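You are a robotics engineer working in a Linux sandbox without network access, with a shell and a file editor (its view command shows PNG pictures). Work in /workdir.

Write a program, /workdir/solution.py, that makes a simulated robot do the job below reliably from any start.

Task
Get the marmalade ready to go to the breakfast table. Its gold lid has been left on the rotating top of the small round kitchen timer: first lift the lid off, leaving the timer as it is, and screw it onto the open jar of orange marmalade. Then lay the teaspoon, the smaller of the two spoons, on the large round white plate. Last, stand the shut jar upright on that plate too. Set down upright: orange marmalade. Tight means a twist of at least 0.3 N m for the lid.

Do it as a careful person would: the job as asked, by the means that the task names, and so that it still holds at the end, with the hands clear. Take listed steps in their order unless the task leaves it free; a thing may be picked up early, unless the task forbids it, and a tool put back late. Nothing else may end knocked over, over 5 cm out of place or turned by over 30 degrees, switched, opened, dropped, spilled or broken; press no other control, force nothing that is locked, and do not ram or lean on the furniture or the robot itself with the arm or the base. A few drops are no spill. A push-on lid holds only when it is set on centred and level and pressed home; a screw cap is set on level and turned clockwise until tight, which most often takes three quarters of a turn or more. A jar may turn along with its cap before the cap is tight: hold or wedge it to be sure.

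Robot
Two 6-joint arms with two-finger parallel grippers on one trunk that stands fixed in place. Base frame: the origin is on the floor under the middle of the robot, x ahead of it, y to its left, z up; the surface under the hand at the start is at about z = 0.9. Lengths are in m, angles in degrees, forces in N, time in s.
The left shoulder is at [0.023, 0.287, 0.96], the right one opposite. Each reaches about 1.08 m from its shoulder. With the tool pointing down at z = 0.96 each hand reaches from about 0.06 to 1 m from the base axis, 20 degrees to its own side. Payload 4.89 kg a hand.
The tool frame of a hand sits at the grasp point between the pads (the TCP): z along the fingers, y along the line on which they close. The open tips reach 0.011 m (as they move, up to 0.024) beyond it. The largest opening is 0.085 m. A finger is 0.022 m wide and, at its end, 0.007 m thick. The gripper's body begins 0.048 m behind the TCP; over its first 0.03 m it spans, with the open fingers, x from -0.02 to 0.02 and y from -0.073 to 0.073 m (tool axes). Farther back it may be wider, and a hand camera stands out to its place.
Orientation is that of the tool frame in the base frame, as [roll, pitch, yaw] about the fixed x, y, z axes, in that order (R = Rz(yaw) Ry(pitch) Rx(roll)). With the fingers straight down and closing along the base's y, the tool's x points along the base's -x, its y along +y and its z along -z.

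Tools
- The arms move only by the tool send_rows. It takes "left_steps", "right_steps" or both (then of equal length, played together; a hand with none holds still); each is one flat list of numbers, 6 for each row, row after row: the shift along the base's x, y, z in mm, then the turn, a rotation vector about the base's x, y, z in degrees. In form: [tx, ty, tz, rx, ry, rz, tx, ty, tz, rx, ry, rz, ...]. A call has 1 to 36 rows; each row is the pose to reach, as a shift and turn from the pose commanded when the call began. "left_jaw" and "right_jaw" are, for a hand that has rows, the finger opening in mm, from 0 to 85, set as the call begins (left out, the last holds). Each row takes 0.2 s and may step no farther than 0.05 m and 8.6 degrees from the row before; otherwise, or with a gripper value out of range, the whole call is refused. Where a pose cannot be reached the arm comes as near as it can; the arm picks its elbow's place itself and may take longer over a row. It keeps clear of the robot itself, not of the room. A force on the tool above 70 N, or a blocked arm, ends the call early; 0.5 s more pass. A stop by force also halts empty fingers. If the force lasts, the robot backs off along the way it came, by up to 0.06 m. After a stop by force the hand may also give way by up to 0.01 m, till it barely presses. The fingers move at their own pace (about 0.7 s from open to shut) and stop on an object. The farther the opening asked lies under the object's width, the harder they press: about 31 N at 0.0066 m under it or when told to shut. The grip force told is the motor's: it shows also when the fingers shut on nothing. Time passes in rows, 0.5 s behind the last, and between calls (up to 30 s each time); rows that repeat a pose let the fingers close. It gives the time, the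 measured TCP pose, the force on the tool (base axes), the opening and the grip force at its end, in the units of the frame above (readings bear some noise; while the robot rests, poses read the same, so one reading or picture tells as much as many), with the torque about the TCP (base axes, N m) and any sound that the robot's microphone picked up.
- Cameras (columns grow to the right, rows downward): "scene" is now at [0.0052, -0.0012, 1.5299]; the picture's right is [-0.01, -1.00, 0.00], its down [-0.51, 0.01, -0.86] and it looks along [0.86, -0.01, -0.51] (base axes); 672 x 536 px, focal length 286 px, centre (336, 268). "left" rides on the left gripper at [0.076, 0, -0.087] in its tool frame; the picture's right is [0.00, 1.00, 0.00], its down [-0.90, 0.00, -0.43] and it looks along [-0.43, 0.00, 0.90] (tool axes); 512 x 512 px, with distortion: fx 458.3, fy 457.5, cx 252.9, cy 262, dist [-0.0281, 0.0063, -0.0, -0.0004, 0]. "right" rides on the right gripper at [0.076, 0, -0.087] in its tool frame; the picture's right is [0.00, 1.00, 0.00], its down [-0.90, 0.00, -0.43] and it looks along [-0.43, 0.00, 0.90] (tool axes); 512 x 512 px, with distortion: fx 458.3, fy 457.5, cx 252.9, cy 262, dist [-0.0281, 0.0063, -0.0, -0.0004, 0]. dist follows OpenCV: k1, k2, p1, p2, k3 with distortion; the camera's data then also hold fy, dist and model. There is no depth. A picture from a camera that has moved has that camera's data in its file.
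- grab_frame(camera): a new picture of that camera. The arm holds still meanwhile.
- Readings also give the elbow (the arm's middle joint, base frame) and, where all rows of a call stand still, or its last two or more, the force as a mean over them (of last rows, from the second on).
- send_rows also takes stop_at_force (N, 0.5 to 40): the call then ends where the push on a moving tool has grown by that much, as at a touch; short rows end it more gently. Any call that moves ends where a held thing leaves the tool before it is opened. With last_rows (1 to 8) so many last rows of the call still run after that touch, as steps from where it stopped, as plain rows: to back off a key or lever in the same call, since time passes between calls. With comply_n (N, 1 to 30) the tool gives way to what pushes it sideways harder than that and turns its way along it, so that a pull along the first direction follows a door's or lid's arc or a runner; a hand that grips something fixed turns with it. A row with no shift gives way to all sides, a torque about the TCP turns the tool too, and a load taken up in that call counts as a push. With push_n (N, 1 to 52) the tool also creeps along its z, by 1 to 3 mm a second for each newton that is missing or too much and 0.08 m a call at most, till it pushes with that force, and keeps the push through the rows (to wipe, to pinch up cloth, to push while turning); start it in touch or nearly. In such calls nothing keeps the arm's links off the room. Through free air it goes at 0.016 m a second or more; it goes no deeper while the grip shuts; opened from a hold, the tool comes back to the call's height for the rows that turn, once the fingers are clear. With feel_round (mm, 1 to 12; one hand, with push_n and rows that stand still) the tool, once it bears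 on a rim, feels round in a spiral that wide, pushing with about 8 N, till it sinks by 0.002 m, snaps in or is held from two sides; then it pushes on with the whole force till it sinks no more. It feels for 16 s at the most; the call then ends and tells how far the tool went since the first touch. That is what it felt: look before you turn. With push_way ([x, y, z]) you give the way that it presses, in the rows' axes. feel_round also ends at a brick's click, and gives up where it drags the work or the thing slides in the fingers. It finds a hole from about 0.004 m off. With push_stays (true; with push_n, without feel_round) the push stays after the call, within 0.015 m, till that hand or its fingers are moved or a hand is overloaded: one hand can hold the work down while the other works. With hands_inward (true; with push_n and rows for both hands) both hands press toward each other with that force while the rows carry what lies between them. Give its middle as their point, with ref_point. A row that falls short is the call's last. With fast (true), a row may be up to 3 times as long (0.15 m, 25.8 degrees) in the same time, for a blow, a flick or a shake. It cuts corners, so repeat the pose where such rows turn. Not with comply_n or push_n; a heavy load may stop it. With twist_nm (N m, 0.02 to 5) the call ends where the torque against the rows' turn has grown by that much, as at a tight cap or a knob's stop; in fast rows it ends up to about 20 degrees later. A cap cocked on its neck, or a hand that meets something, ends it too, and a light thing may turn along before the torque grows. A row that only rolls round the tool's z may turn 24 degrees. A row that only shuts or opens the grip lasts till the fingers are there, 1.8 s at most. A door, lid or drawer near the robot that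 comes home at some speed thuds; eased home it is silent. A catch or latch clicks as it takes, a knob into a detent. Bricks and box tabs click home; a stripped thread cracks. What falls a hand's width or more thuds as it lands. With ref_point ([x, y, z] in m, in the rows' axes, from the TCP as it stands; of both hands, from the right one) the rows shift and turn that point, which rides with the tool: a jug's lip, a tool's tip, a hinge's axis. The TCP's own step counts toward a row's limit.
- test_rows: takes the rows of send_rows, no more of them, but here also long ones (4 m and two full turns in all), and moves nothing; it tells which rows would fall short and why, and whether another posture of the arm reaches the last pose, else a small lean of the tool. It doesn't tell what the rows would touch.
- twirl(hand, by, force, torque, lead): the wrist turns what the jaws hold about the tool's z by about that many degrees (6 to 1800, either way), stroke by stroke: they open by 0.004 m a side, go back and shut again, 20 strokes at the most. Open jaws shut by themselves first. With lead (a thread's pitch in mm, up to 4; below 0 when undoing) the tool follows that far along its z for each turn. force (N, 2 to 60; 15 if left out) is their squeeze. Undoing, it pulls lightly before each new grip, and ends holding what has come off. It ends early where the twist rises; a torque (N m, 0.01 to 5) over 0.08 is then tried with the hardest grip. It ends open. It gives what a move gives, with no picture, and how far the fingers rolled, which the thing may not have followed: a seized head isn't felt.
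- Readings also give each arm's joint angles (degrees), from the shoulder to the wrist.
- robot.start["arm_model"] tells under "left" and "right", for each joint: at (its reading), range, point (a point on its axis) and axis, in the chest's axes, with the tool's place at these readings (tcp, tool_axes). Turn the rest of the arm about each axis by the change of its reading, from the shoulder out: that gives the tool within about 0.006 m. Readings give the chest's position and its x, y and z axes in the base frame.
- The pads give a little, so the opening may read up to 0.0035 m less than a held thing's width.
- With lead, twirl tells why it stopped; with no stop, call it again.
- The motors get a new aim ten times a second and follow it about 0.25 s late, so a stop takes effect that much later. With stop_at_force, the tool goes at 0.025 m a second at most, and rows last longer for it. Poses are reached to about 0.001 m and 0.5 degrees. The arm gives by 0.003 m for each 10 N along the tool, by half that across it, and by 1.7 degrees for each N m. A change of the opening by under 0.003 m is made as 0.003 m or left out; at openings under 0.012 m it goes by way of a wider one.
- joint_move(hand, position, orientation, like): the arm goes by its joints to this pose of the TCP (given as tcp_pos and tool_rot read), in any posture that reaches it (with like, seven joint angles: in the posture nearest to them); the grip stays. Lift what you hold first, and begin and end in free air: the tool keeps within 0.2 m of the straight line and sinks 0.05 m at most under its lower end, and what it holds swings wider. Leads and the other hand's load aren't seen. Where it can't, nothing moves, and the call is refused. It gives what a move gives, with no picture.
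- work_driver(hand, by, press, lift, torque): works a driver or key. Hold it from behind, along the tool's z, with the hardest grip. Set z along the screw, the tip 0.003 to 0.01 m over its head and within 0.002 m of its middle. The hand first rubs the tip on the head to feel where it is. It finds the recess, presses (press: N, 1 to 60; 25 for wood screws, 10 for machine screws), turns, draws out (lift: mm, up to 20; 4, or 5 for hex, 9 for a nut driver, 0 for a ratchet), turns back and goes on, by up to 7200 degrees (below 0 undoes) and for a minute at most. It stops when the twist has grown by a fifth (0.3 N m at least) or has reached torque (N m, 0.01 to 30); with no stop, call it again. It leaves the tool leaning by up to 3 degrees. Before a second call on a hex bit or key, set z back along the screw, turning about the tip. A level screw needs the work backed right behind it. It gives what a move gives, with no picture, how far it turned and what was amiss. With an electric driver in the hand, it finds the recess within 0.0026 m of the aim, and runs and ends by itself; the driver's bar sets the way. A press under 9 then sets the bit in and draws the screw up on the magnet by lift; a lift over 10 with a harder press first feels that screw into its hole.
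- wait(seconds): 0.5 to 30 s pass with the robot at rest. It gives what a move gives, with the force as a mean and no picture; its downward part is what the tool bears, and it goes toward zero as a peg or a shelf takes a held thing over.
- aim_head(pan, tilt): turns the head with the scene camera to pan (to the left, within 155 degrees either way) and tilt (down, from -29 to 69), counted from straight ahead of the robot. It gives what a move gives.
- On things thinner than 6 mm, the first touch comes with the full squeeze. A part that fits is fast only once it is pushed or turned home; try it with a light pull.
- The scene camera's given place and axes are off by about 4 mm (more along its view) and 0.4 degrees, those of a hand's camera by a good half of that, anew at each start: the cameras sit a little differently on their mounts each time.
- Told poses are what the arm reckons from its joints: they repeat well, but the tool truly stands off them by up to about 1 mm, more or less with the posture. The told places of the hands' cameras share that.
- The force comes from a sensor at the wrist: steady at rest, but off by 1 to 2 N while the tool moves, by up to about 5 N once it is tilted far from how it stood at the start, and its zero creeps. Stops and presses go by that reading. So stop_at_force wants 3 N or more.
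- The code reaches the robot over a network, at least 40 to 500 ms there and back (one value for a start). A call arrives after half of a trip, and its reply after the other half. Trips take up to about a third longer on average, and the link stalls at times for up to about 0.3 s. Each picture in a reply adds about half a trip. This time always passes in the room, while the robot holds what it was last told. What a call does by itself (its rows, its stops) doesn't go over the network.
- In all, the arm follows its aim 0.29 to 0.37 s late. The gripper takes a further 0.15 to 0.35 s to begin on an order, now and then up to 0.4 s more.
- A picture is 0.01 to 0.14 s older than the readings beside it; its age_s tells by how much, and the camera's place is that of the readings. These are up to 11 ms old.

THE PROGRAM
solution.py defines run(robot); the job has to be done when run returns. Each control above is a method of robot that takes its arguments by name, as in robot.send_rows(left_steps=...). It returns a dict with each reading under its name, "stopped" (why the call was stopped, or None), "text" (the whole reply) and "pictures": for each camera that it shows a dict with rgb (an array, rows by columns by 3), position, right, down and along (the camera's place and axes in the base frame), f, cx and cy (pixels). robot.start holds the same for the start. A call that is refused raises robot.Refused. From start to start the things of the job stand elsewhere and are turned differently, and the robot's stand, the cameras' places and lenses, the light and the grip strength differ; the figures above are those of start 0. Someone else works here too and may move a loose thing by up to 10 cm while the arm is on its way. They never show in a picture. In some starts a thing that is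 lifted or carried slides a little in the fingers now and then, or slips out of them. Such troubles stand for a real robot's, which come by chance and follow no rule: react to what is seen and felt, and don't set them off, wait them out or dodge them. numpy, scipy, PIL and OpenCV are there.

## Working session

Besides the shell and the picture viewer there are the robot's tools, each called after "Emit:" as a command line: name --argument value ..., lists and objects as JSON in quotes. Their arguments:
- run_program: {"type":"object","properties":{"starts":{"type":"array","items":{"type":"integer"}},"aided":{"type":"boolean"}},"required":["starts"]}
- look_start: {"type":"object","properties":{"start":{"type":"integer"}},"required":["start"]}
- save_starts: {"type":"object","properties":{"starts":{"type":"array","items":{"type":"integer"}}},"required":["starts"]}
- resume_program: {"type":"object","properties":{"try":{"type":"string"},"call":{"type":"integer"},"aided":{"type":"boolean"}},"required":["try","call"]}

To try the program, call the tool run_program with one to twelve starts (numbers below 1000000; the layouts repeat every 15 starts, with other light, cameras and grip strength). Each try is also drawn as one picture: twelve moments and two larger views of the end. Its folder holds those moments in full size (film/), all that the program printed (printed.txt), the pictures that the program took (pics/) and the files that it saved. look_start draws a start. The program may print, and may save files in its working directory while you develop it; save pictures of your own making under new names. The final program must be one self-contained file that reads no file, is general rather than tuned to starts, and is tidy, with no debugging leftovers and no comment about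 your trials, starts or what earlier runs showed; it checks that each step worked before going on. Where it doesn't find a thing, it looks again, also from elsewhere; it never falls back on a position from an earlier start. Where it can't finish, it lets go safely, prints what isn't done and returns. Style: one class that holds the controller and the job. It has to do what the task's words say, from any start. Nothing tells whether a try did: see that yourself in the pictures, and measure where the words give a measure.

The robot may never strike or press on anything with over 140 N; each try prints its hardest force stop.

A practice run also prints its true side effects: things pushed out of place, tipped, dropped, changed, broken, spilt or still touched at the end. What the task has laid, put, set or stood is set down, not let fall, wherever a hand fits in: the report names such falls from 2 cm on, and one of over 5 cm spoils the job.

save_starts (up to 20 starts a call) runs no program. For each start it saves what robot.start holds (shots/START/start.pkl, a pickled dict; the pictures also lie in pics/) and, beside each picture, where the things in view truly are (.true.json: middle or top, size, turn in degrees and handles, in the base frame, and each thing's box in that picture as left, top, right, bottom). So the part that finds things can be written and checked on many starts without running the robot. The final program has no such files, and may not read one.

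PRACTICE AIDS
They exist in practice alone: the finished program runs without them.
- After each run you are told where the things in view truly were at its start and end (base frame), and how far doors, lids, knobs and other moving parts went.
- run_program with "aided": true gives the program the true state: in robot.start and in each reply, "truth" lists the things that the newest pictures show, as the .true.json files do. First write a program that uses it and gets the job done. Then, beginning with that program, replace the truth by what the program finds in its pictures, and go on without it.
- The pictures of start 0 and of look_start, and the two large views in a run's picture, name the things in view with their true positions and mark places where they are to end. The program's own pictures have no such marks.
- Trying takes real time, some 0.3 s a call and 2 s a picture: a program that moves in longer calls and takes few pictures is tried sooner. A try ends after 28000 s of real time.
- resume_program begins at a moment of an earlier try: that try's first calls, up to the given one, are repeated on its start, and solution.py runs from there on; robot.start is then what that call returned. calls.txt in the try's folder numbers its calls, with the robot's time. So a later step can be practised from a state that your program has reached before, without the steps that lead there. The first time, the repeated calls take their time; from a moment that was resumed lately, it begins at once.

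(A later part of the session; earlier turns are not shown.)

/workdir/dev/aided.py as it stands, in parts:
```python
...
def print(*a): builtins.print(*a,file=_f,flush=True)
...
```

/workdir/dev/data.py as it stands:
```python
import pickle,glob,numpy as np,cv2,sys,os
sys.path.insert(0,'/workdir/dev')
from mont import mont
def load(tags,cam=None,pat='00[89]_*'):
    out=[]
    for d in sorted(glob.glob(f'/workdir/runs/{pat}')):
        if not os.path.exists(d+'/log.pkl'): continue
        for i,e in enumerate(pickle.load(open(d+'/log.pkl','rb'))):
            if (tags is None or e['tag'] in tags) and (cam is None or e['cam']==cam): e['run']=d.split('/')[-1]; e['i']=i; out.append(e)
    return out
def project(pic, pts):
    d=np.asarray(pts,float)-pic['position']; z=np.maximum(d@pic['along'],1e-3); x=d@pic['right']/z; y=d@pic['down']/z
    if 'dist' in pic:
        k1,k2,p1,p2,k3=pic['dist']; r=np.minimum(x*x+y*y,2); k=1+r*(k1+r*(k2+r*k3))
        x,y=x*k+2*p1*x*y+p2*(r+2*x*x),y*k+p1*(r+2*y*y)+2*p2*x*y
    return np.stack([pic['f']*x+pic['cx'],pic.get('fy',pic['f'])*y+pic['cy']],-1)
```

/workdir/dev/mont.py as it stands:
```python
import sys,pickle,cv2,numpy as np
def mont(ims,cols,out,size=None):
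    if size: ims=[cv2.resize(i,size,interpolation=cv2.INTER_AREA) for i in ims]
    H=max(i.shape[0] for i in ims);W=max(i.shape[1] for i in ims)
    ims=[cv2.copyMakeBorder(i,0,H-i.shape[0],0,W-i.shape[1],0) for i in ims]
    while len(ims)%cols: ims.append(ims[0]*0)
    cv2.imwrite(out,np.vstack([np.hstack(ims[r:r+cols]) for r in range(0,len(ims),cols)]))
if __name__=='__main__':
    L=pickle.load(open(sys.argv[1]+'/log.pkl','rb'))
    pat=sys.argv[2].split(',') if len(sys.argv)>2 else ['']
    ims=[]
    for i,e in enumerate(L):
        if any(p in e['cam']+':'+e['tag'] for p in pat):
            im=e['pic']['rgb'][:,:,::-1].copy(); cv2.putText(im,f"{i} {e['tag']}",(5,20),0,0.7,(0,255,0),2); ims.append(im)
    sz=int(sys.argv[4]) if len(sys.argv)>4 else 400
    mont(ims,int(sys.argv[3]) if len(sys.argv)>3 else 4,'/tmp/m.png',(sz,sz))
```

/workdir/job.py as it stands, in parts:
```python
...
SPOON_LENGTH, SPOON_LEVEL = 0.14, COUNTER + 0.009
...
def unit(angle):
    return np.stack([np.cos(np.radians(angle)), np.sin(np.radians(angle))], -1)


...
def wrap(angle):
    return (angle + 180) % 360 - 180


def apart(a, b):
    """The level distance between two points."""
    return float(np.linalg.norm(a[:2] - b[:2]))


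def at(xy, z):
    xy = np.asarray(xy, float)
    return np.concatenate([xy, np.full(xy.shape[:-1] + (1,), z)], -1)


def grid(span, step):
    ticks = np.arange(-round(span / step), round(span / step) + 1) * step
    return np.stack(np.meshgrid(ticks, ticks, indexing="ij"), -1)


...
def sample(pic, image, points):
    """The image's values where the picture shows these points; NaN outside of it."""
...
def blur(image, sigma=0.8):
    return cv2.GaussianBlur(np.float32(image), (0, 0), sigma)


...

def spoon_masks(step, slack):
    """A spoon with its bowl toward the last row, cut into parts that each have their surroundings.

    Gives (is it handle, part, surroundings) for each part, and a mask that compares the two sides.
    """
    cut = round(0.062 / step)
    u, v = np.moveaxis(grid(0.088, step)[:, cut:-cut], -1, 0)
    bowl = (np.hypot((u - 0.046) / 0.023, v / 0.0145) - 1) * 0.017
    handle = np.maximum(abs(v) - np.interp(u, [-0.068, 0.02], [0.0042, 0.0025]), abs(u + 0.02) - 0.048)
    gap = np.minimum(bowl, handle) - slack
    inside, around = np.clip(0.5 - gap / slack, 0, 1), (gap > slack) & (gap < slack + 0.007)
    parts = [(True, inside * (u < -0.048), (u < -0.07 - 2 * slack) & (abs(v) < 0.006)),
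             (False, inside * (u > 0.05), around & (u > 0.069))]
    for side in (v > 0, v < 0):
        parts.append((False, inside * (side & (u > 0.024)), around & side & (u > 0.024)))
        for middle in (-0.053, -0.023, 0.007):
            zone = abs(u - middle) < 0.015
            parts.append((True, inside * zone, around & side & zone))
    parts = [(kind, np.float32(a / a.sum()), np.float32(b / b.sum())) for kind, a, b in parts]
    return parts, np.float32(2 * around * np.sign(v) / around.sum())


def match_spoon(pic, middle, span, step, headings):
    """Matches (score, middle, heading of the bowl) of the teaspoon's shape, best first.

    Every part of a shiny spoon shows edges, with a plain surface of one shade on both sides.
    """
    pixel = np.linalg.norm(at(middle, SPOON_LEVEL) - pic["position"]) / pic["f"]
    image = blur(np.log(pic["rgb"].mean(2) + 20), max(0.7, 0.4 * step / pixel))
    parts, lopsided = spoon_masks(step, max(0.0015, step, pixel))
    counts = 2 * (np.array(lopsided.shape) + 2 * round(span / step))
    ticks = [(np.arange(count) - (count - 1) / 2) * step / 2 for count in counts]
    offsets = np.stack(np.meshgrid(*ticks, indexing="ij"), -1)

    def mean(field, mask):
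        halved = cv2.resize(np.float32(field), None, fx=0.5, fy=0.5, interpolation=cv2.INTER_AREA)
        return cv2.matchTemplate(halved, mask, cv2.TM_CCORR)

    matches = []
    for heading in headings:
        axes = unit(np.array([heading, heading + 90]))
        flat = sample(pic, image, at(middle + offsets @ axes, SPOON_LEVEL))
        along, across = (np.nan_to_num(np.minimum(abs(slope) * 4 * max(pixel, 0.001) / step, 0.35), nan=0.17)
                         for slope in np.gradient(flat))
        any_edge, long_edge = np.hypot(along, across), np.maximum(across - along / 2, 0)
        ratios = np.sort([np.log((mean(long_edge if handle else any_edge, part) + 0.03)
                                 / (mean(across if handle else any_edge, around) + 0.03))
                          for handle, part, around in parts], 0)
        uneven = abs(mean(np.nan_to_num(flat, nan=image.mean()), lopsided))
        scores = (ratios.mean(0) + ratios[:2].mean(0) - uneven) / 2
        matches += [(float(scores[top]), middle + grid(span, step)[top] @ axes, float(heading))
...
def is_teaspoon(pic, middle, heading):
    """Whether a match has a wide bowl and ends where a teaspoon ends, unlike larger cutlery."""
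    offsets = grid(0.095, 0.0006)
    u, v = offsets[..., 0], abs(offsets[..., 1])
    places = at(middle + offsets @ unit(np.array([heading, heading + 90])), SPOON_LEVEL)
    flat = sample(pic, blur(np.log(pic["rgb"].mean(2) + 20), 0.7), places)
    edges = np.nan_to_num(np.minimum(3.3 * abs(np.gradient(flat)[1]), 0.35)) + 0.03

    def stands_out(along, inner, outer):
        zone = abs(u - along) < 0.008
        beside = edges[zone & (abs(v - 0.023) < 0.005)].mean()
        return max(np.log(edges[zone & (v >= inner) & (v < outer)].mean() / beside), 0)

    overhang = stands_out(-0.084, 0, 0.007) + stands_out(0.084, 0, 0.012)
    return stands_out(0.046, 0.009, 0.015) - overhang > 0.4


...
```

Emit:
run_program --starts '[15,19,22,23,25,26,27,31,33,36,39,44]' --aided true

```text
start 15: the program ran to its end; ended at 405 s after 183 calls; force stops 0; side effects: none; picture: runs/014_start15/film.png
truly, at the start (base frame, m): orange marmalade jar middle [0.6, -0.013, 0.951], turned 6.0 degrees; teaspoon middle [0.561, -0.205, 0.907], turned -109.0 degrees; dinner plate middle [0.85, -0.04, 0.912], turned -90.0 degrees; kitchen timer middle [0.619, 0.137, 0.917], turned -70.0 degrees; lid middle [0.619, 0.137, 0.964], turned -70.0 degrees; dial middle [0.619, 0.137, 0.948], turned to 0.0 degrees (shut 0.0, open 355.0); tumbler middle [0.7, -0.57, 0.946], turned -90.0 degrees; mug middle [0.84, -0.37, 0.947], turned -125.0 degrees
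truly, at the end (base frame, m): orange marmalade jar middle [0.867, -0.017, 0.958], turned 6.0 degrees; teaspoon middle [0.821, -0.07, 0.913], turned -45.0 degrees; dinner plate middle [0.85, -0.04, 0.912], turned -90.0 degrees; kitchen timer middle [0.619, 0.137, 0.917], turned -70.0 degrees; dial middle [0.619, 0.137, 0.948], turned to 0.0 degrees (shut 0.0, open 355.0); tumbler middle [0.7, -0.57, 0.946], turned -90.0 degrees
truly, parts that move: dial turns from 0 (shut) to 355 (open) degrees: 0 at the start, 0 to 0 on the way, 0 at the end; cutlery drawer slides from 0 (shut) to 400 (open) mm: 0 at the start, 0 to 0 on the way, 0 at the end; utensil drawer slides from 0 (shut) to 400 (open) mm: 0 at the start, 0 to 0 on the way, 0 at the end; kettle lid turns from 0 (shut) to 82 (open) degrees: -0 at the start, -0 to -0 on the way, -0 at the end; kettle switch turns from 0 (shut) to 14 (open) degrees: 0 at the start, 0 to 0 on the way, 0 at the end; food cupboard door turns from 0 (shut) to 100 (open) degrees: 0 at the start, 0 to 0 on the way, 0 at the end
Done: the jar is shut tight and stands on the plate beside the teaspoon.

start 19: the program ran to its end; ended at 379 s after 159 calls; force stops 0; side effects: none; picture: runs/014_start19/film.png
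truly, at the start (base frame, m): orange marmalade jar middle [0.594, -0.023, 0.951], turned 14.0 degrees; teaspoon middle [0.57, -0.265, 0.907], turned 134.0 degrees; dinner plate middle [0.85, -0.04, 0.912], turned -90.0 degrees; kitchen timer middle [0.675, 0.235, 0.917], turned 143.0 degrees; lid middle [0.675, 0.235, 0.964], turned 143.0 degrees; dial middle [0.675, 0.235, 0.948], turned to 0.0 degrees (shut 0.0, open 355.0); cutlery drawer middle [0.709, 0.15, 0.754], slid to 0.0 (shut 0.0, open 0.4); cereal bowl middle [0.915, 0.215, 0.934], turned -90.0 degrees; spoon middle [0.855, 0.335, 0.909], turned -16.0 degrees; mug middle [0.84, -0.37, 0.947], turned -125.0 degrees
truly, at the end (base frame, m): orange marmalade jar middle [0.872, -0.021, 0.958], turned 14.0 degrees; teaspoon middle [0.824, -0.072, 0.913], turned 141.0 degrees; dinner plate middle [0.85, -0.04, 0.912], turned -90.0 degrees; kitchen timer middle [0.675, 0.235, 0.917], turned 143.0 degrees; dial middle [0.675, 0.235, 0.948], turned to 0.0 degrees (shut 0.0, open 355.0); tumbler middle [0.7, -0.57, 0.946], turned -90.0 degrees
truly, parts that move: dial turns from 0 (shut) to 355 (open) degrees: 0 at the start, 0 to 0 on the way, 0 at the end; cutlery drawer slides from 0 (shut) to 400 (open) mm: 0 at the start, 0 to 0 on the way, 0 at the end; utensil drawer slides from 0 (shut) to 400 (open) mm: 0 at the start, 0 to 0 on the way, 0 at the end; kettle lid turns from 0 (shut) to 82 (open) degrees: -0 at the start, -0 to -0 on the way, -0 at the end; kettle switch turns from 0 (shut) to 14 (open) degrees: 0 at the start, 0 to 0 on the way, 0 at the end; food cupboard door turns from 0 (shut) to 100 (open) degrees: 0 at the start, 0 to 0 on the way, 0 at the end
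Done: the jar is shut tight and stands on the plate beside the teaspoon.

start 22: the program ran to its end; ended at 302 s after 143 calls; force stops 0; side effects: none; picture: runs/014_start22/film.png
truly, at the start (base frame, m): orange marmalade jar middle [0.471, 0.079, 0.951], turned 73.0 degrees; teaspoon middle [0.481, -0.085, 0.907], turned 40.0 degrees; dinner plate middle [0.717, -0.017, 0.912], turned 87.0 degrees; kitchen timer middle [0.609, 0.324, 0.917], turned 61.0 degrees; lid middle [0.609, 0.324, 0.964], turned 60.0 degrees; dial middle [0.609, 0.324, 0.948], turned to 0.0 degrees (shut 0.0, open 355.0); mug middle [0.74, -0.27, 0.947], turned -125.0 degrees; tumbler middle [0.6, -0.47, 0.946], turned -90.0 degrees; cereal bowl middle [0.815, 0.315, 0.934], turned -90.0 degrees; kettle switch middle [0.903, -0.225, 0.938], turned to 0.0 degrees (shut 0.0, open 14.0); spoon middle [0.755, 0.435, 0.909], turned -16.0 degrees
truly, at the end (base frame, m): orange marmalade jar middle [0.736, 0.0, 0.958], turned 73.0 degrees; teaspoon middle [0.691, -0.054, 0.914], turned -38.0 degrees; dinner plate middle [0.717, -0.017, 0.912], turned 87.0 degrees; kitchen timer middle [0.609, 0.324, 0.917], turned 61.0 degrees; dial middle [0.609, 0.324, 0.948], turned to 0.0 degrees (shut 0.0, open 355.0); tumbler middle [0.6, -0.47, 0.946], turned -90.0 degrees; mug middle [0.74, -0.27, 0.947], turned -125.0 degrees; dish brush middle [0.73, -0.5, 0.92], turned -82.0 degrees; spoon middle [0.755, 0.435, 0.909], turned -16.0 degrees
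truly, parts that move: dial turns from 0 (shut) to 355 (open) degrees: 0 at the start, 0 to 0 on the way, 0 at the end; kettle switch turns from 0 (shut) to 14 (open) degrees: 0 at the start, 0 to 0 on the way, 0 at the end; cutlery drawer slides from 0 (shut) to 400 (open) mm: 0 at the start, 0 to 0 on the way, 0 at the end; utensil drawer slides from 0 (shut) to 400 (open) mm: 0 at the start, 0 to 0 on the way, 0 at the end; kettle lid turns from 0 (shut) to 82 (open) degrees: -0 at the start, -0 to -0 on the way, -0 at the end
Done: the jar is shut tight and stands on the plate beside the teaspoon.

start 23: the program ran to its end; ended at 474 s after 181 calls; force stops 0; side effects: none; picture: runs/014_start23/film.png
truly, at the start (base frame, m): orange marmalade jar middle [0.585, 0.029, 0.951], turned -118.0 degrees; teaspoon middle [0.697, -0.206, 0.907], turned 119.0 degrees; dinner plate middle [0.85, 0.06, 0.912], turned -90.0 degrees; kitchen timer middle [0.756, 0.274, 0.917], turned 95.0 degrees; lid middle [0.756, 0.274, 0.964], turned 95.0 degrees; dial middle [0.756, 0.274, 0.948], turned to 0.0 degrees (shut 0.0, open 355.0); tumbler middle [0.7, -0.47, 0.946], turned -90.0 degrees; mug middle [0.84, -0.27, 0.947], turned -125.0 degrees
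truly, at the end (base frame, m): orange marmalade jar middle [0.872, 0.08, 0.958], turned -120.0 degrees; teaspoon middle [0.828, 0.024, 0.915], turned 143.0 degrees; dinner plate middle [0.85, 0.06, 0.912], turned -90.0 degrees; kitchen timer middle [0.756, 0.274, 0.917], turned 95.0 degrees; tumbler middle [0.7, -0.47, 0.946], turned -90.0 degrees; dial middle [0.756, 0.274, 0.948], turned to 0.0 degrees (shut 0.0, open 355.0)
truly, parts that move: dial turns from 0 (shut) to 355 (open) degrees: 0 at the start, 0 to 0 on the way, 0 at the end; cutlery drawer slides from 0 (shut) to 400 (open) mm: 0 at the start, 0 to 0 on the way, 0 at the end; kettle switch turns from 0 (shut) to 14 (open) degrees: 0 at the start, 0 to 0 on the way, 0 at the end; utensil drawer slides from 0 (shut) to 400 (open) mm: 0 at the start, 0 to 0 on the way, 0 at the end; kettle lid turns from 0 (shut) to 82 (open) degrees: -0 at the start, -0 to -0 on the way, -0 at the end
Not done: the jar is not standing on the plate (the teaspoon was not found).

start 25: the program ran to its end; ended at 307 s after 143 calls; force stops 0; side effects: none; picture: runs/014_start25/film.png
truly, at the start (base frame, m): orange marmalade jar middle [0.499, 0.128, 0.951], turned 5.0 degrees; teaspoon middle [0.45, -0.196, 0.907], turned -68.0 degrees; dinner plate middle [0.75, 0.06, 0.912], turned -90.0 degrees; kitchen timer middle [0.44, 0.299, 0.917], turned -82.0 degrees; lid middle [0.44, 0.299, 0.964], turned -82.0 degrees; dial middle [0.44, 0.299, 0.948], turned to 0.0 degrees (shut 0.0, open 355.0); spoon middle [0.755, 0.435, 0.909], turned -16.0 degrees; cereal bowl middle [0.815, 0.315, 0.934], turned -90.0 degrees; fork middle [0.775, 0.525, 0.911], turned 18.0 degrees
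truly, at the end (base frame, m): orange marmalade jar middle [0.768, 0.08, 0.958], turned 5.0 degrees; teaspoon middle [0.726, 0.021, 0.913], turned -37.0 degrees; dinner plate middle [0.75, 0.06, 0.912], turned -90.0 degrees; kitchen timer middle [0.44, 0.299, 0.917], turned -82.0 degrees; dial middle [0.44, 0.299, 0.948], turned to 0.0 degrees (shut 0.0, open 355.0); tumbler middle [0.6, -0.47, 0.946], turned -90.0 degrees; mug middle [0.74, -0.27, 0.947], turned -125.0 degrees; dish brush middle [0.73, -0.5, 0.92], turned -82.0 degrees; spoon middle [0.755, 0.435, 0.909], turned -16.0 degrees
truly, parts that move: dial turns from 0 (shut) to 355 (open) degrees: 0 at the start, 0 to 0 on the way, 0 at the end; cutlery drawer slides from 0 (shut) to 400 (open) mm: 0 at the start, 0 to 0 on the way, 0 at the end; utensil drawer slides from 0 (shut) to 400 (open) mm: 0 at the start, 0 to 0 on the way, 0 at the end; kettle lid turns from 0 (shut) to 82 (open) degrees: -0 at the start, -0 to -0 on the way, -0 at the end; kettle switch turns from 0 (shut) to 14 (open) degrees: 0 at the start, 0 to 0 on the way, 0 at the end; food cupboard door turns from 0 (shut) to 100 (open) degrees: 0 at the start, 0 to 0 on the way, 0 at the end
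Done: the jar is shut tight and stands on the plate beside the teaspoon.

start 26: the program ran to its end; ended at 381 s after 161 calls; force stops 0; side effects: none; picture: runs/014_start26/film.png
truly, at the start (base frame, m): orange marmalade jar middle [0.577, 0.009, 0.951], turned -8.0 degrees; teaspoon middle [0.556, -0.243, 0.907], turned 75.0 degrees; dinner plate middle [0.8, 0.01, 0.912], turned -90.0 degrees; kitchen timer middle [0.493, 0.21, 0.917], turned -141.0 degrees; lid middle [0.493, 0.21, 0.964], turned -141.0 degrees; dial middle [0.493, 0.21, 0.948], turned to 0.0 degrees (shut 0.0, open 355.0); mug middle [0.79, -0.32, 0.947], turned -125.0 degrees; tumbler middle [0.65, -0.52, 0.946], turned -90.0 degrees
truly, at the end (base frame, m): orange marmalade jar middle [0.817, 0.032, 0.958], turned -7.0 degrees; teaspoon middle [0.776, -0.024, 0.913], turned 145.0 degrees; dinner plate middle [0.8, 0.01, 0.912], turned -90.0 degrees; kitchen timer middle [0.493, 0.21, 0.917], turned -141.0 degrees; dial middle [0.493, 0.21, 0.948], turned to 0.0 degrees (shut 0.0, open 355.0); tumbler middle [0.65, -0.52, 0.946], turned -90.0 degrees; mug middle [0.79, -0.32, 0.947], turned -125.0 degrees
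truly, parts that move: dial turns from 0 (shut) to 355 (open) degrees: 0 at the start, 0 to 0 on the way, 0 at the end; cutlery drawer slides from 0 (shut) to 400 (open) mm: 0 at the start, 0 to 0 on the way, 0 at the end; kettle switch turns from 0 (shut) to 14 (open) degrees: 0 at the start, 0 to 0 on the way, 0 at the end; utensil drawer slides from 0 (shut) to 400 (open) mm: 0 at the start, 0 to 0 on the way, 0 at the end; kettle lid turns from 0 (shut) to 82 (open) degrees: -0 at the start, -0 to -0 on the way, -0 at the end; food cupboard door turns from 0 (shut) to 100 (open) degrees: 0 at the start, 0 to 0 on the way, 0 at the end
Done: the jar is shut tight and stands on the plate beside the teaspoon.

start 27: the program ran to its end; ended at 439 s after 167 calls; force stops 0; side effects: none; picture: runs/014_start27/film.png
truly, at the start (base frame, m): orange marmalade jar middle [0.576, 0.048, 0.951], turned -15.0 degrees; teaspoon middle [0.796, -0.164, 0.907], turned 8.0 degrees; dinner plate middle [0.852, 0.021, 0.912], turned 91.0 degrees; kitchen timer middle [0.619, 0.174, 0.917], turned 120.0 degrees; lid middle [0.619, 0.174, 0.964], turned 120.0 degrees; dial middle [0.619, 0.174, 0.948], turned to 0.0 degrees (shut 0.0, open 355.0)
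truly, at the end (base frame, m): orange marmalade jar middle [0.864, 0.044, 0.958], turned -15.0 degrees; teaspoon middle [0.826, -0.015, 0.913], turned -39.0 degrees; dinner plate middle [0.852, 0.021, 0.912], turned 91.0 degrees; kitchen timer middle [0.62, 0.174, 0.917], turned 120.0 degrees; dial middle [0.62, 0.174, 0.948], turned to 0.0 degrees (shut 0.0, open 355.0); tumbler middle [0.7, -0.52, 0.946], turned -90.0 degrees
truly, parts that move: dial turns from 0 (shut) to 355 (open) degrees: 0 at the start, 0 to 0 on the way, 0 at the end; cutlery drawer slides from 0 (shut) to 400 (open) mm: 0 at the start, 0 to 0 on the way, 0 at the end; utensil drawer slides from 0 (shut) to 400 (open) mm: 0 at the start, 0 to 0 on the way, 0 at the end; kettle lid turns from 0 (shut) to 82 (open) degrees: -0 at the start, -0 to -0 on the way, -0 at the end; kettle switch turns from 0 (shut) to 14 (open) degrees: 0 at the start, 0 to 0 on the way, 0 at the end
Not done: the jar is not standing on the plate (the teaspoon was not found).

start 31: the program ran to its end; ended at 308 s after 143 calls; force stops 0; side effects: none; picture: runs/014_start31/film.png
truly, at the start (base frame, m): orange marmalade jar middle [0.596, 0.056, 0.951], turned -51.0 degrees; teaspoon middle [0.609, -0.226, 0.907], turned -115.0 degrees; dinner plate middle [0.807, 0.04, 0.912], turned 90.0 degrees; kitchen timer middle [0.659, 0.302, 0.917], turned -100.0 degrees; lid middle [0.659, 0.302, 0.964], turned -100.0 degrees; dial middle [0.659, 0.302, 0.948], turned to 0.0 degrees (shut 0.0, open 355.0); mug middle [0.79, -0.27, 0.947], turned -125.0 degrees
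truly, at the end (base frame, m): orange marmalade jar middle [0.824, 0.064, 0.958], turned -51.0 degrees; teaspoon middle [0.777, 0.011, 0.914], turned -44.0 degrees; dinner plate middle [0.807, 0.04, 0.912], turned 90.0 degrees; kitchen timer middle [0.658, 0.302, 0.917], turned -100.0 degrees; dial middle [0.658, 0.302, 0.948], turned to 0.0 degrees (shut 0.0, open 355.0); tumbler middle [0.65, -0.47, 0.946], turned -90.0 degrees; mug middle [0.79, -0.27, 0.947], turned -125.0 degrees
truly, parts that move: dial turns from 0 (shut) to 355 (open) degrees: 0 at the start, 0 to 0 on the way, 0 at the end; cutlery drawer slides from 0 (shut) to 400 (open) mm: 0 at the start, 0 to 0 on the way, 0 at the end; kettle switch turns from 0 (shut) to 14 (open) degrees: 0 at the start, 0 to 0 on the way, 0 at the end; utensil drawer slides from 0 (shut) to 400 (open) mm: 0 at the start, 0 to 0 on the way, 0 at the end; kettle lid turns from 0 (shut) to 82 (open) degrees: -0 at the start, -0 to -0 on the way, -0 at the end; food cupboard door turns from 0 (shut) to 100 (open) degrees: 0 at the start, 0 to 0 on the way, 0 at the end
Done: the jar is shut tight and stands on the plate beside the teaspoon.

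start 33: the program ran to its end; ended at 326 s after 143 calls; force stops 0; side effects: none; picture: runs/014_start33/film.png
truly, at the start (base frame, m): orange marmalade jar middle [0.555, -0.029, 0.951], turned 153.0 degrees; teaspoon middle [0.597, -0.22, 0.907], turned 46.0 degrees; dinner plate middle [0.8, 0.01, 0.912], turned -90.0 degrees; kitchen timer middle [0.54, 0.231, 0.917], turned -23.0 degrees; lid middle [0.54, 0.231, 0.964], turned -23.0 degrees; dial middle [0.54, 0.231, 0.948], turned to 0.0 degrees (shut 0.0, open 355.0)
truly, at the end (base frame, m): orange marmalade jar middle [0.822, 0.035, 0.958], turned 153.0 degrees; teaspoon middle [0.773, -0.02, 0.913], turned -42.0 degrees; dinner plate middle [0.8, 0.01, 0.912], turned -90.0 degrees; kitchen timer middle [0.54, 0.231, 0.917], turned -23.0 degrees; dial middle [0.54, 0.231, 0.948], turned to -0.0 degrees (shut 0.0, open 355.0); tumbler middle [0.65, -0.52, 0.946], turned -90.0 degrees; mug middle [0.79, -0.32, 0.947], turned -125.0 degrees
truly, parts that move: dial turns from 0 (shut) to 355 (open) degrees: 0 at the start, 0 to 0 on the way, -0 at the end; cutlery drawer slides from 0 (shut) to 400 (open) mm: 0 at the start, 0 to 0 on the way, 0 at the end; kettle switch turns from 0 (shut) to 14 (open) degrees: 0 at the start, 0 to 0 on the way, 0 at the end; utensil drawer slides from 0 (shut) to 400 (open) mm: 0 at the start, 0 to 0 on the way, 0 at the end; kettle lid turns from 0 (shut) to 82 (open) degrees: -0 at the start, -0 to -0 on the way, -0 at the end; food cupboard door turns from 0 (shut) to 100 (open) degrees: 0 at the start, 0 to 0 on the way, 0 at the end
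Done: the jar is shut tight and stands on the plate beside the teaspoon.

start 36: the program ran to its end; ended at 302 s after 143 calls; force stops 0; side effects: none; picture: runs/014_start36/film.png
truly, at the start (base frame, m): orange marmalade jar middle [0.572, 0.012, 0.951], turned -131.0 degrees; teaspoon middle [0.646, -0.27, 0.907], turned 118.0 degrees; dinner plate middle [0.85, 0.01, 0.912], turned -90.0 degrees; kitchen timer middle [0.719, 0.273, 0.917], turned -64.0 degrees; lid middle [0.719, 0.273, 0.964], turned -65.0 degrees; dial middle [0.719, 0.273, 0.948], turned to 0.0 degrees (shut 0.0, open 355.0); mug middle [0.84, -0.32, 0.947], turned -125.0 degrees; tumbler middle [0.7, -0.52, 0.946], turned -90.0 degrees
truly, at the end (base frame, m): orange marmalade jar middle [0.874, 0.03, 0.958], turned -131.0 degrees; teaspoon middle [0.826, -0.022, 0.913], turned 141.0 degrees; dinner plate middle [0.85, 0.01, 0.912], turned -90.0 degrees; kitchen timer middle [0.719, 0.273, 0.917], turned -64.0 degrees; dial middle [0.719, 0.273, 0.948], turned to -0.0 degrees (shut 0.0, open 355.0); tumbler middle [0.7, -0.52, 0.946], turned -90.0 degrees
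truly, parts that move: dial turns from 0 (shut) to 355 (open) degrees: 0 at the start, 0 to 0 on the way, -0 at the end; cutlery drawer slides from 0 (shut) to 400 (open) mm: 0 at the start, 0 to 0 on the way, 0 at the end; utensil drawer slides from 0 (shut) to 400 (open) mm: 0 at the start, 0 to 0 on the way, 0 at the end; kettle lid turns from 0 (shut) to 82 (open) degrees: -0 at the start, -0 to -0 on the way, -0 at the end; kettle switch turns from 0 (shut) to 14 (open) degrees: 0 at the start, 0 to 0 on the way, 0 at the end; food cupboard door turns from 0 (shut) to 100 (open) degrees: 0 at the start, 0 to 0 on the way, 0 at the end
Done: the jar is shut tight and stands on the plate beside the teaspoon.

start 39: the program ran to its end; ended at 384 s after 160 calls; force stops 0; side effects: none; picture: runs/014_start39/film.png
truly, at the start (base frame, m): orange marmalade jar middle [0.545, 0.013, 0.951], turned -72.0 degrees; teaspoon middle [0.538, -0.17, 0.907], turned -80.0 degrees; dinner plate middle [0.788, -0.048, 0.912], turned 5.0 degrees; kitchen timer middle [0.68, 0.225, 0.917], turned 75.0 degrees; lid middle [0.68, 0.225, 0.964], turned 75.0 degrees; dial middle [0.68, 0.225, 0.948], turned to 0.0 degrees (shut 0.0, open 355.0); cereal bowl middle [0.865, 0.265, 0.934], turned -90.0 degrees
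truly, at the end (base frame, m): orange marmalade jar middle [0.807, -0.031, 0.958], turned -71.0 degrees; teaspoon middle [0.761, -0.085, 0.913], turned -42.0 degrees; dinner plate middle [0.788, -0.048, 0.912], turned 5.0 degrees; kitchen timer middle [0.68, 0.225, 0.917], turned 75.0 degrees; tumbler middle [0.65, -0.52, 0.946], turned -90.0 degrees; dial middle [0.68, 0.225, 0.948], turned to 0.0 degrees (shut 0.0, open 355.0); mug middle [0.79, -0.32, 0.947], turned -125.0 degrees
truly, parts that move: dial turns from 0 (shut) to 355 (open) degrees: 0 at the start, 0 to 0 on the way, 0 at the end; cutlery drawer slides from 0 (shut) to 400 (open) mm: 0 at the start, 0 to 0 on the way, 0 at the end; utensil drawer slides from 0 (shut) to 400 (open) mm: 0 at the start, 0 to 0 on the way, 0 at the end; kettle lid turns from 0 (shut) to 82 (open) degrees: -0 at the start, -0 to -0 on the way, -0 at the end; kettle switch turns from 0 (shut) to 14 (open) degrees: 0 at the start, 0 to 0 on the way, 0 at the end; food cupboard door turns from 0 (shut) to 100 (open) degrees: 0 at the start, 0 to 0 on the way, 0 at the end
Done: the jar is shut tight and stands on the plate beside the teaspoon.

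start 44: the program ran to its end; ended at 334 s after 143 calls; force stops 0; side effects: none; picture: runs/014_start44/film.png
truly, at the start (base frame, m): orange marmalade jar middle [0.573, 0.029, 0.951], turned 114.0 degrees; teaspoon middle [0.612, -0.234, 0.907], turned -72.0 degrees; dinner plate middle [0.876, 0.026, 0.912], turned 180.0 degrees; kitchen timer middle [0.792, 0.261, 0.917], turned -169.0 degrees; lid middle [0.792, 0.261, 0.964], turned -170.0 degrees; dial middle [0.792, 0.261, 0.948], turned to 0.0 degrees (shut 0.0, open 355.0)
truly, at the end (base frame, m): orange marmalade jar middle [0.898, 0.045, 0.958], turned 114.0 degrees; teaspoon middle [0.847, -0.007, 0.914], turned -42.0 degrees; dinner plate middle [0.876, 0.026, 0.912], turned 180.0 degrees; kitchen timer middle [0.793, 0.261, 0.917], turned -170.0 degrees; tumbler middle [0.7, -0.52, 0.946], turned -90.0 degrees; dial middle [0.793, 0.261, 0.948], turned to 0.0 degrees (shut 0.0, open 355.0)
truly, parts that move: dial turns from 0 (shut) to 355 (open) degrees: 0 at the start, 0 to 0 on the way, 0 at the end; cutlery drawer slides from 0 (shut) to 400 (open) mm: 0 at the start, 0 to 0 on the way, 0 at the end; utensil drawer slides from 0 (shut) to 400 (open) mm: 0 at the start, 0 to 0 on the way, 0 at the end; kettle lid turns from 0 (shut) to 82 (open) degrees: -0 at the start, -0 to -0 on the way, -0 at the end; kettle switch turns from 0 (shut) to 14 (open) degrees: 0 at the start, 0 to 0 on the way, 0 at the end; food cupboard door turns from 0 (shut) to 100 (open) degrees: 0 at the start, 0 to 0 on the way, 0 at the end
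Done: the jar is shut tight and stands on the plate beside the teaspoon.
```

```bash
cd /workdir; for k in 23 27; do echo == $k; grep -n "spoon" runs/014_start$k/trace.txt | grep -v "truth" | cut -c1-150 | head -32; done; for d in runs/014_*; do echo $d $(grep -c "False" $d/trace.txt) $(grep "False\|None\|left the tool" $d/trace.txt | grep -v "spoon_step\|jar_step\|spot_spoon" | sed 's/.*left the tool.*/SLIP/' | awk '{print $3 $1}' | tr '\n' ' '); done
```

```text
== 23
35:#87 pic21 find_spoons -> ((0.9960,[0.6921, -0.1937],113.0000),(0.8960,[0.38, 0.0072],180.0000),(0.6381,[0.32, 0.2461],276.0000),(0.6276,[0.3178, 0.
36:#89 pic22 find_spoons -> ((0.9449,[0.6951, -0.2086],118.0000))
37:#89 pic22 spot_spoon -> [0.6951, -0.2086, 118.0]
38:#91 pic23 find_spoons -> ((1.2006,[0.6945, -0.2041],120.0000))
39:#91 pic23 spot_spoon -> [0.6945, -0.2041, 120.0]
42:#97 pic24 pick_spoon -> True
54:#104 pic26 spoon_step -> False
57:#112 pic29 find_spoons -> ((0.6640,[0.8283, 0.0264],138.0000))
58:#112 pic29 spot_spoon -> [0.8283, 0.0264, 138.0]
60:#112 pic29 spoon_step -> True
65:#120 pic33 find_spoons -> ((1.2033,[0.8289, 0.0243],141.0000))
66:#120 pic33 spot_spoon -> [0.8289, 0.0243, 141.0]
82:#136 pic38 find_spoons -> ((1.2206,[0.8296, 0.0252],141.0000))
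83:#136 pic38 spot_spoon -> [0.8296, 0.0252, 141.0]
108:#158 pic45 find_spoons -> ((0.6529,[0.8296, 0.0269],137.0000))
109:#158 pic45 spot_spoon -> None
110:#162 pic47 find_spoons -> ()
111:#162 pic47 spot_spoon -> None
112:#164 pic48 find_spoons -> ((0.6614,[0.8296, 0.0261],136.0000))
113:#164 pic48 spot_spoon -> None
114:#166 pic49 find_spoons -> ((0.5778,[0.4912, -0.2632],269.0000),(0.5543,[0.4912, -0.3268],90.0000))
115:#166 pic49 spot_spoon -> None
116:#168 pic50 find_spoons -> ()
117:#168 pic50 spot_spoon -> None
118:#170 pic51 find_spoons -> ((0.6475,[0.4939, 0.3556],91.0000))
119:#170 pic51 spot_spoon -> None
120:#172 pic52 find_spoons -> ()
121:#172 pic52 spot_spoon -> None
122:#174 pic53 find_spoons -> ((0.5892,[0.49, -0.3642],90.0000))
123:#174 pic53 spot_spoon -> None
124:#176 pic54 find_spoons -> ()
125:#176 pic54 spot_spoon -> None
== 27
34:#86 pic21 find_spoons -> ((1.4628,[0.7877, -0.164],7.0000),(0.8958,[0.3757, -0.0366],174.0000),(0.8141,[0.8339, 0.4667],201.0000),(0.6763,[0.3195, 
35:#88 pic22 find_spoons -> ((1.2000,[0.7958, -0.1682],8.0000))
36:#88 pic22 spot_spoon -> [0.7958, -0.1682, 8.0]
37:#90 pic23 find_spoons -> ((1.2980,[0.796, -0.1694],8.0000))
38:#90 pic23 spot_spoon -> [0.796, -0.1694, 8.0]
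42:#96 pic24 pick_spoon -> True
53:#102 pic26 spoon_step -> False
57:#110 pic29 find_spoons -> ((0.8024,[0.8337, -0.0196],325.0000))
58:#110 pic29 spot_spoon -> None
59:#112 pic30 find_spoons -> ((1.3000,[0.8297, -0.0132],326.0000),(0.8739,[0.3733, -0.0364],175.0000),(0.8078,[0.8309, 0.4643],202.0000),(0.6945,[0.32
60:#114 pic31 find_spoons -> ((0.8329,[0.8302, -0.0186],323.0000))
61:#114 pic31 spot_spoon -> [0.8302, -0.0186, 323.0]
63:#114 pic31 spoon_step -> True
68:#122 pic35 find_spoons -> ((1.1924,[0.8296, -0.0165],323.0000))
69:#122 pic35 spot_spoon -> [0.8296, -0.0165, 323.0]
94:#144 pic42 find_spoons -> ((0.7554,[0.8327, -0.0194],325.0000))
95:#144 pic42 spot_spoon -> None
96:#148 pic44 find_spoons -> ()
97:#148 pic44 spot_spoon -> None
98:#150 pic45 find_spoons -> ((0.7564,[0.8338, -0.0198],325.0000))
99:#150 pic45 spot_spoon -> None
100:#152 pic46 find_spoons -> ((0.6291,[0.493, -0.232],270.0000))
101:#152 pic46 spot_spoon -> None
102:#154 pic47 find_spoons -> ()
103:#154 pic47 spot_spoon -> None
104:#156 pic48 find_spoons -> ()
105:#156 pic48 spot_spoon -> None
106:#158 pic49 find_spoons -> ()
107:#158 pic49 spot_spoon -> None
108:#160 pic50 find_spoons -> ((0.6388,[0.4912, -0.405],90.0000))
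109:#160 pic50 spot_spoon -> None
110:#162 pic51 find_spoons -> ()
runs/014_start15 2
runs/014_start19 4 pick_spoon#95
runs/014_start22 2
runs/014_start23 3
runs/014_start25 2
runs/014_start26 3 SLIP
runs/014_start27 2
runs/014_start31 2
runs/014_start33 2
runs/014_start36 2
runs/014_start39 4 pick_spoon#96
runs/014_start44 2
```

```bash
cd /workdir; python3 - <<'E'
import sys; sys.path.insert(0,'dev'); sys.path.insert(0,'.')
from data import *
import job
ims=[]
for r,ii in (('23',(29,33,45)),('27',(29,35,42))):
    L=load(None,None,'014_start'+r)
    for i in ii:
        e=L[i]; print(e['cam'],np.round(e['pic']['position'],3),np.round(e['pic']['along'],2))
        c=project(e['pic'],e['truth']['teaspoon']['centre']).astype(int)
        im=np.pad(e['pic']['rgb'],((120,120),(120,120),(0,0)))[c[1]:c[1]+240,c[0]:c[0]+240]
        ims.append(cv2.resize(im,(420,420),interpolation=cv2.INTER_CUBIC)[...,::-1])
cv2.imwrite('/tmp/m.png',np.vstack([np.hstack(ims[:3]),np.hstack(ims[3:])]))
E
```

```text
right [ 0.679 -0.066  1.249] [ 0.48  0.27 -0.83]
left [0.688 0.1   1.253] [ 0.46 -0.25 -0.85]
right [ 0.682 -0.059  1.25 ] [ 0.48  0.27 -0.84]
right [ 0.677 -0.089  1.255] [ 0.46  0.24 -0.85]
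left [0.682 0.067 1.248] [ 0.48 -0.28 -0.83]
right [ 0.688 -0.09   1.255] [ 0.46  0.24 -0.85]
```

View /tmp/m.png

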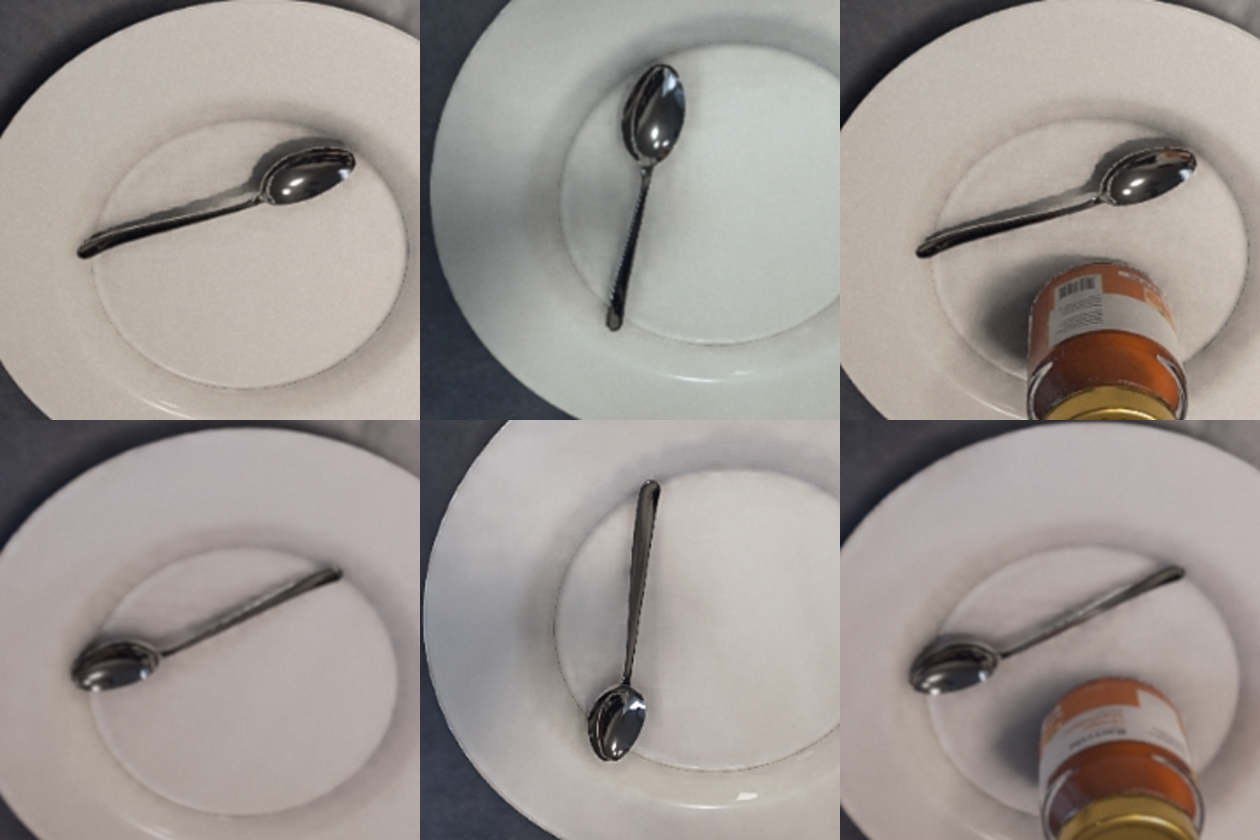

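```bash
cd /workdir; cat > dev/e_prof.py <<'E'
import sys; sys.path.insert(0,'/workdir/dev'); sys.path.insert(0,'/workdir')
from data import *
from job import *
E=[e for e in load(None,None,'01[34]_*') if e['cam']!='scene' and 'spoon' in e['tag'] and e['tag'].startswith('look')]+load(['survey'])
rows=[]
for e in E:
    t=e['truth']['teaspoon']; c=np.array(t['centre']); pic=e['pic']; pic['position']=np.array(pic['position'])
    ray=c-pic['position']; ax=unit(np.array([t['yaw'],t['yaw']+90])); sl=(ray[:2]@ax[1])/abs(ray[2])
    if c[2]>0.909 or abs(sl)<0.22 or np.linalg.norm(project(pic,c)-256)>150: continue
    off=grid(0.085,0.0004)[:,150:-150]
    f=sample(pic,np.float32(pic['rgb']),at(c[:2]+off@ax,0.9))
    rows.append((sl,np.uint8(np.clip(np.nan_to_num(f)*1.3,0,255))))
rows.sort(key=lambda r:r[0]); rows=rows[:6]+rows[-6:]
print([round(r[0],2) for r in rows])
ims=[]
for sl,im in rows:
    im=im.copy(); im[::6,im.shape[1]//2]=(255,0,0); ims.append(im[...,::-1])
cv2.imwrite('/tmp/m.png',np.hstack(ims))
E
python3 dev/e_prof.py
```

```text
[np.float64(-0.57), np.float64(-0.52), np.float64(-0.45), np.float64(-0.42), np.float64(-0.39), np.float64(-0.32), np.float64(0.33), np.float64(0.41), np.float64(0.46), np.float64(0.47), np.float64(0.49), np.float64(0.61)]
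```

View /tmp/m.png

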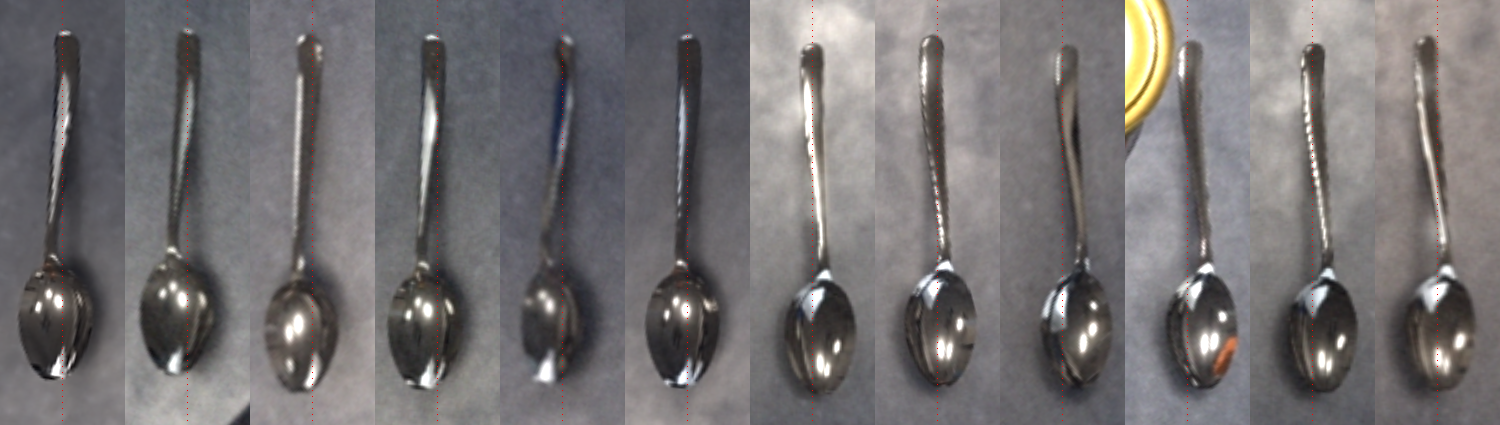

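```bash
cd /workdir; cp job.py dev/job_v2.py; python3 - <<'E'
s=open('job.py').read()
old=s[s.index('def spoon_masks('):s.index('    bowl = (np.hypot')]
new='''def spoon_rise(u):
    """The teaspoon's height over SPOON_LEVEL at a distance from its middle toward its bowl."""
    return np.interp(u, [-0.07, -0.04, 0.02, 0.045], [-0.007, -0.006, 0.004, 0.002])


def spoon_masks(step, slack, slant):
    """A spoon with its bowl toward the last row, cut into parts that each have their surroundings.

    Gives (is it handle, part, surroundings) for each part, and a mask that compares the two sides.
    The slant of the view bends the spoon's image sideways.
    """
    cut = round(0.062 / step)
    u, v = np.moveaxis(grid(0.088, step)[:, cut:-cut], -1, 0)
    v = v - slant * spoon_rise(u)
'''
s=s.replace(old,new)
old=s[s.index('    pixel = np.linalg.norm(at(middle, SPOON_LEVEL)'):s.index('    ticks = [(np.arange(count)')]
new='''    ray = at(middle, SPOON_LEVEL) - pic["position"]
    pixel = np.linalg.norm(ray) / pic["f"]
    image = blur(np.log(pic["rgb"].mean(2) + 20), max(0.7, 0.4 * step / pixel))
    slack = max(0.0015, step, pixel)
    counts = 2 * (np.array(spoon_masks(step, slack, 0)[1].shape) + 2 * round(span / step))
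'''
s=s.replace(old,new)
s=s.replace('''        axes = unit(np.array([heading, heading + 90]))
        flat =''','''        axes = unit(np.array([heading, heading + 90]))
        parts, lopsided = spoon_masks(step, slack, ray[:2] @ axes[1] / abs(ray[2]))
        flat =''')
s=s.replace('''    places = at(middle + offsets @ unit(np.array([heading, heading + 90])), SPOON_LEVEL)
''','''    places = np.dstack([middle + offsets @ unit(np.array([heading, heading + 90])), SPOON_LEVEL + spoon_rise(u)])
''')
open('job.py','w').write(s)
E
cat > dev/e_sp3.py <<'E'
import sys; sys.path.insert(0,'/workdir/dev'); sys.path.insert(0,'/workdir')
from data import *
import job, job_v2, numpy as np
from multiprocessing import Pool
def f(e):
    pic=dict(e['pic']); pic['position']=np.array(pic['position'])
    t=e['truth']['teaspoon']; c=np.array(t['centre']); out=[]
    if np.linalg.norm(project(pic,c)-256)>150: return None
    for J in (job_v2,job):
        m=J.match_spoon(pic,c[:2],0.02,0.003,range(0,360,5))[0]
        s=J.match_spoon(pic,m[1],0.008,0.0012,m[2]+np.arange(-4,5))[0]
        out+=[s[0],J.is_teaspoon(pic,s[1],s[2]),abs(job.wrap(s[2]-t['yaw'])),1000*job.apart(s[1],c)]
    return (c[2]>0.91)+(e['cam']=='left'),out
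if __name__=='__main__':
    E=[e for e in load(None,None,'01[34]_*') if e['cam']!='scene' and (('spoon' in e['tag'] or 'stand_jar' in e['tag'] or 'jar_step' in e['tag']) and e['tag'].startswith('look'))]+load(['survey'])
    with Pool(2) as p: R=[r for r in p.map(f,E) if r]
    for k in (0,1,2):
        A=np.array([r[1] for r in R if r[0]==k],float); print(k,len(A))
        for o in (0,4): print('   score',np.round(np.percentile(A[:,o],[0,10,50]),2),'ok',A[:,o+1].mean().round(2),'ang',np.percentile(A[:,o+2],[50,90,100]),'pos',np.percentile(A[:,o+3],[50,90,100]).round(1))
E
OMP_NUM_THREADS=1 python3 dev/e_sp3.py
```

```text
0 42
   score [0.65 0.77 1.13] ok 1.0 ang [1. 2. 4.] pos [3.8 6.3 7.8]
   score [0.67 0.8  1.12] ok 1.0 ang [1. 2. 2.] pos [4.  6.6 7.8]
1 65
   score [0.66 0.77 1.02] ok 0.95 ang [2. 3. 7.] pos [3.3 6.  9.2]
   score [0.68 0.84 1.07] ok 1.0 ang [1. 2. 2.] pos [3.  5.9 9.2]
2 0Traceback (most recent call last):
  File "/workdir/dev/e_sp3.py", line 19, in <module>
    for o in (0,4): print('   score',np.round(np.percentile(A[:,o],[0,10,50]),2),'ok',A[:,o+1].mean().round(2),'ang',np.percentile(A[:,o+2],[50,90,100]),'pos',np.percentile(A[:,o+3],[50,90,100]).round(1))
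                                                            ~^^^^^
IndexError: too many indices for array: array is 1-dimensional, but 2 were indexed
```

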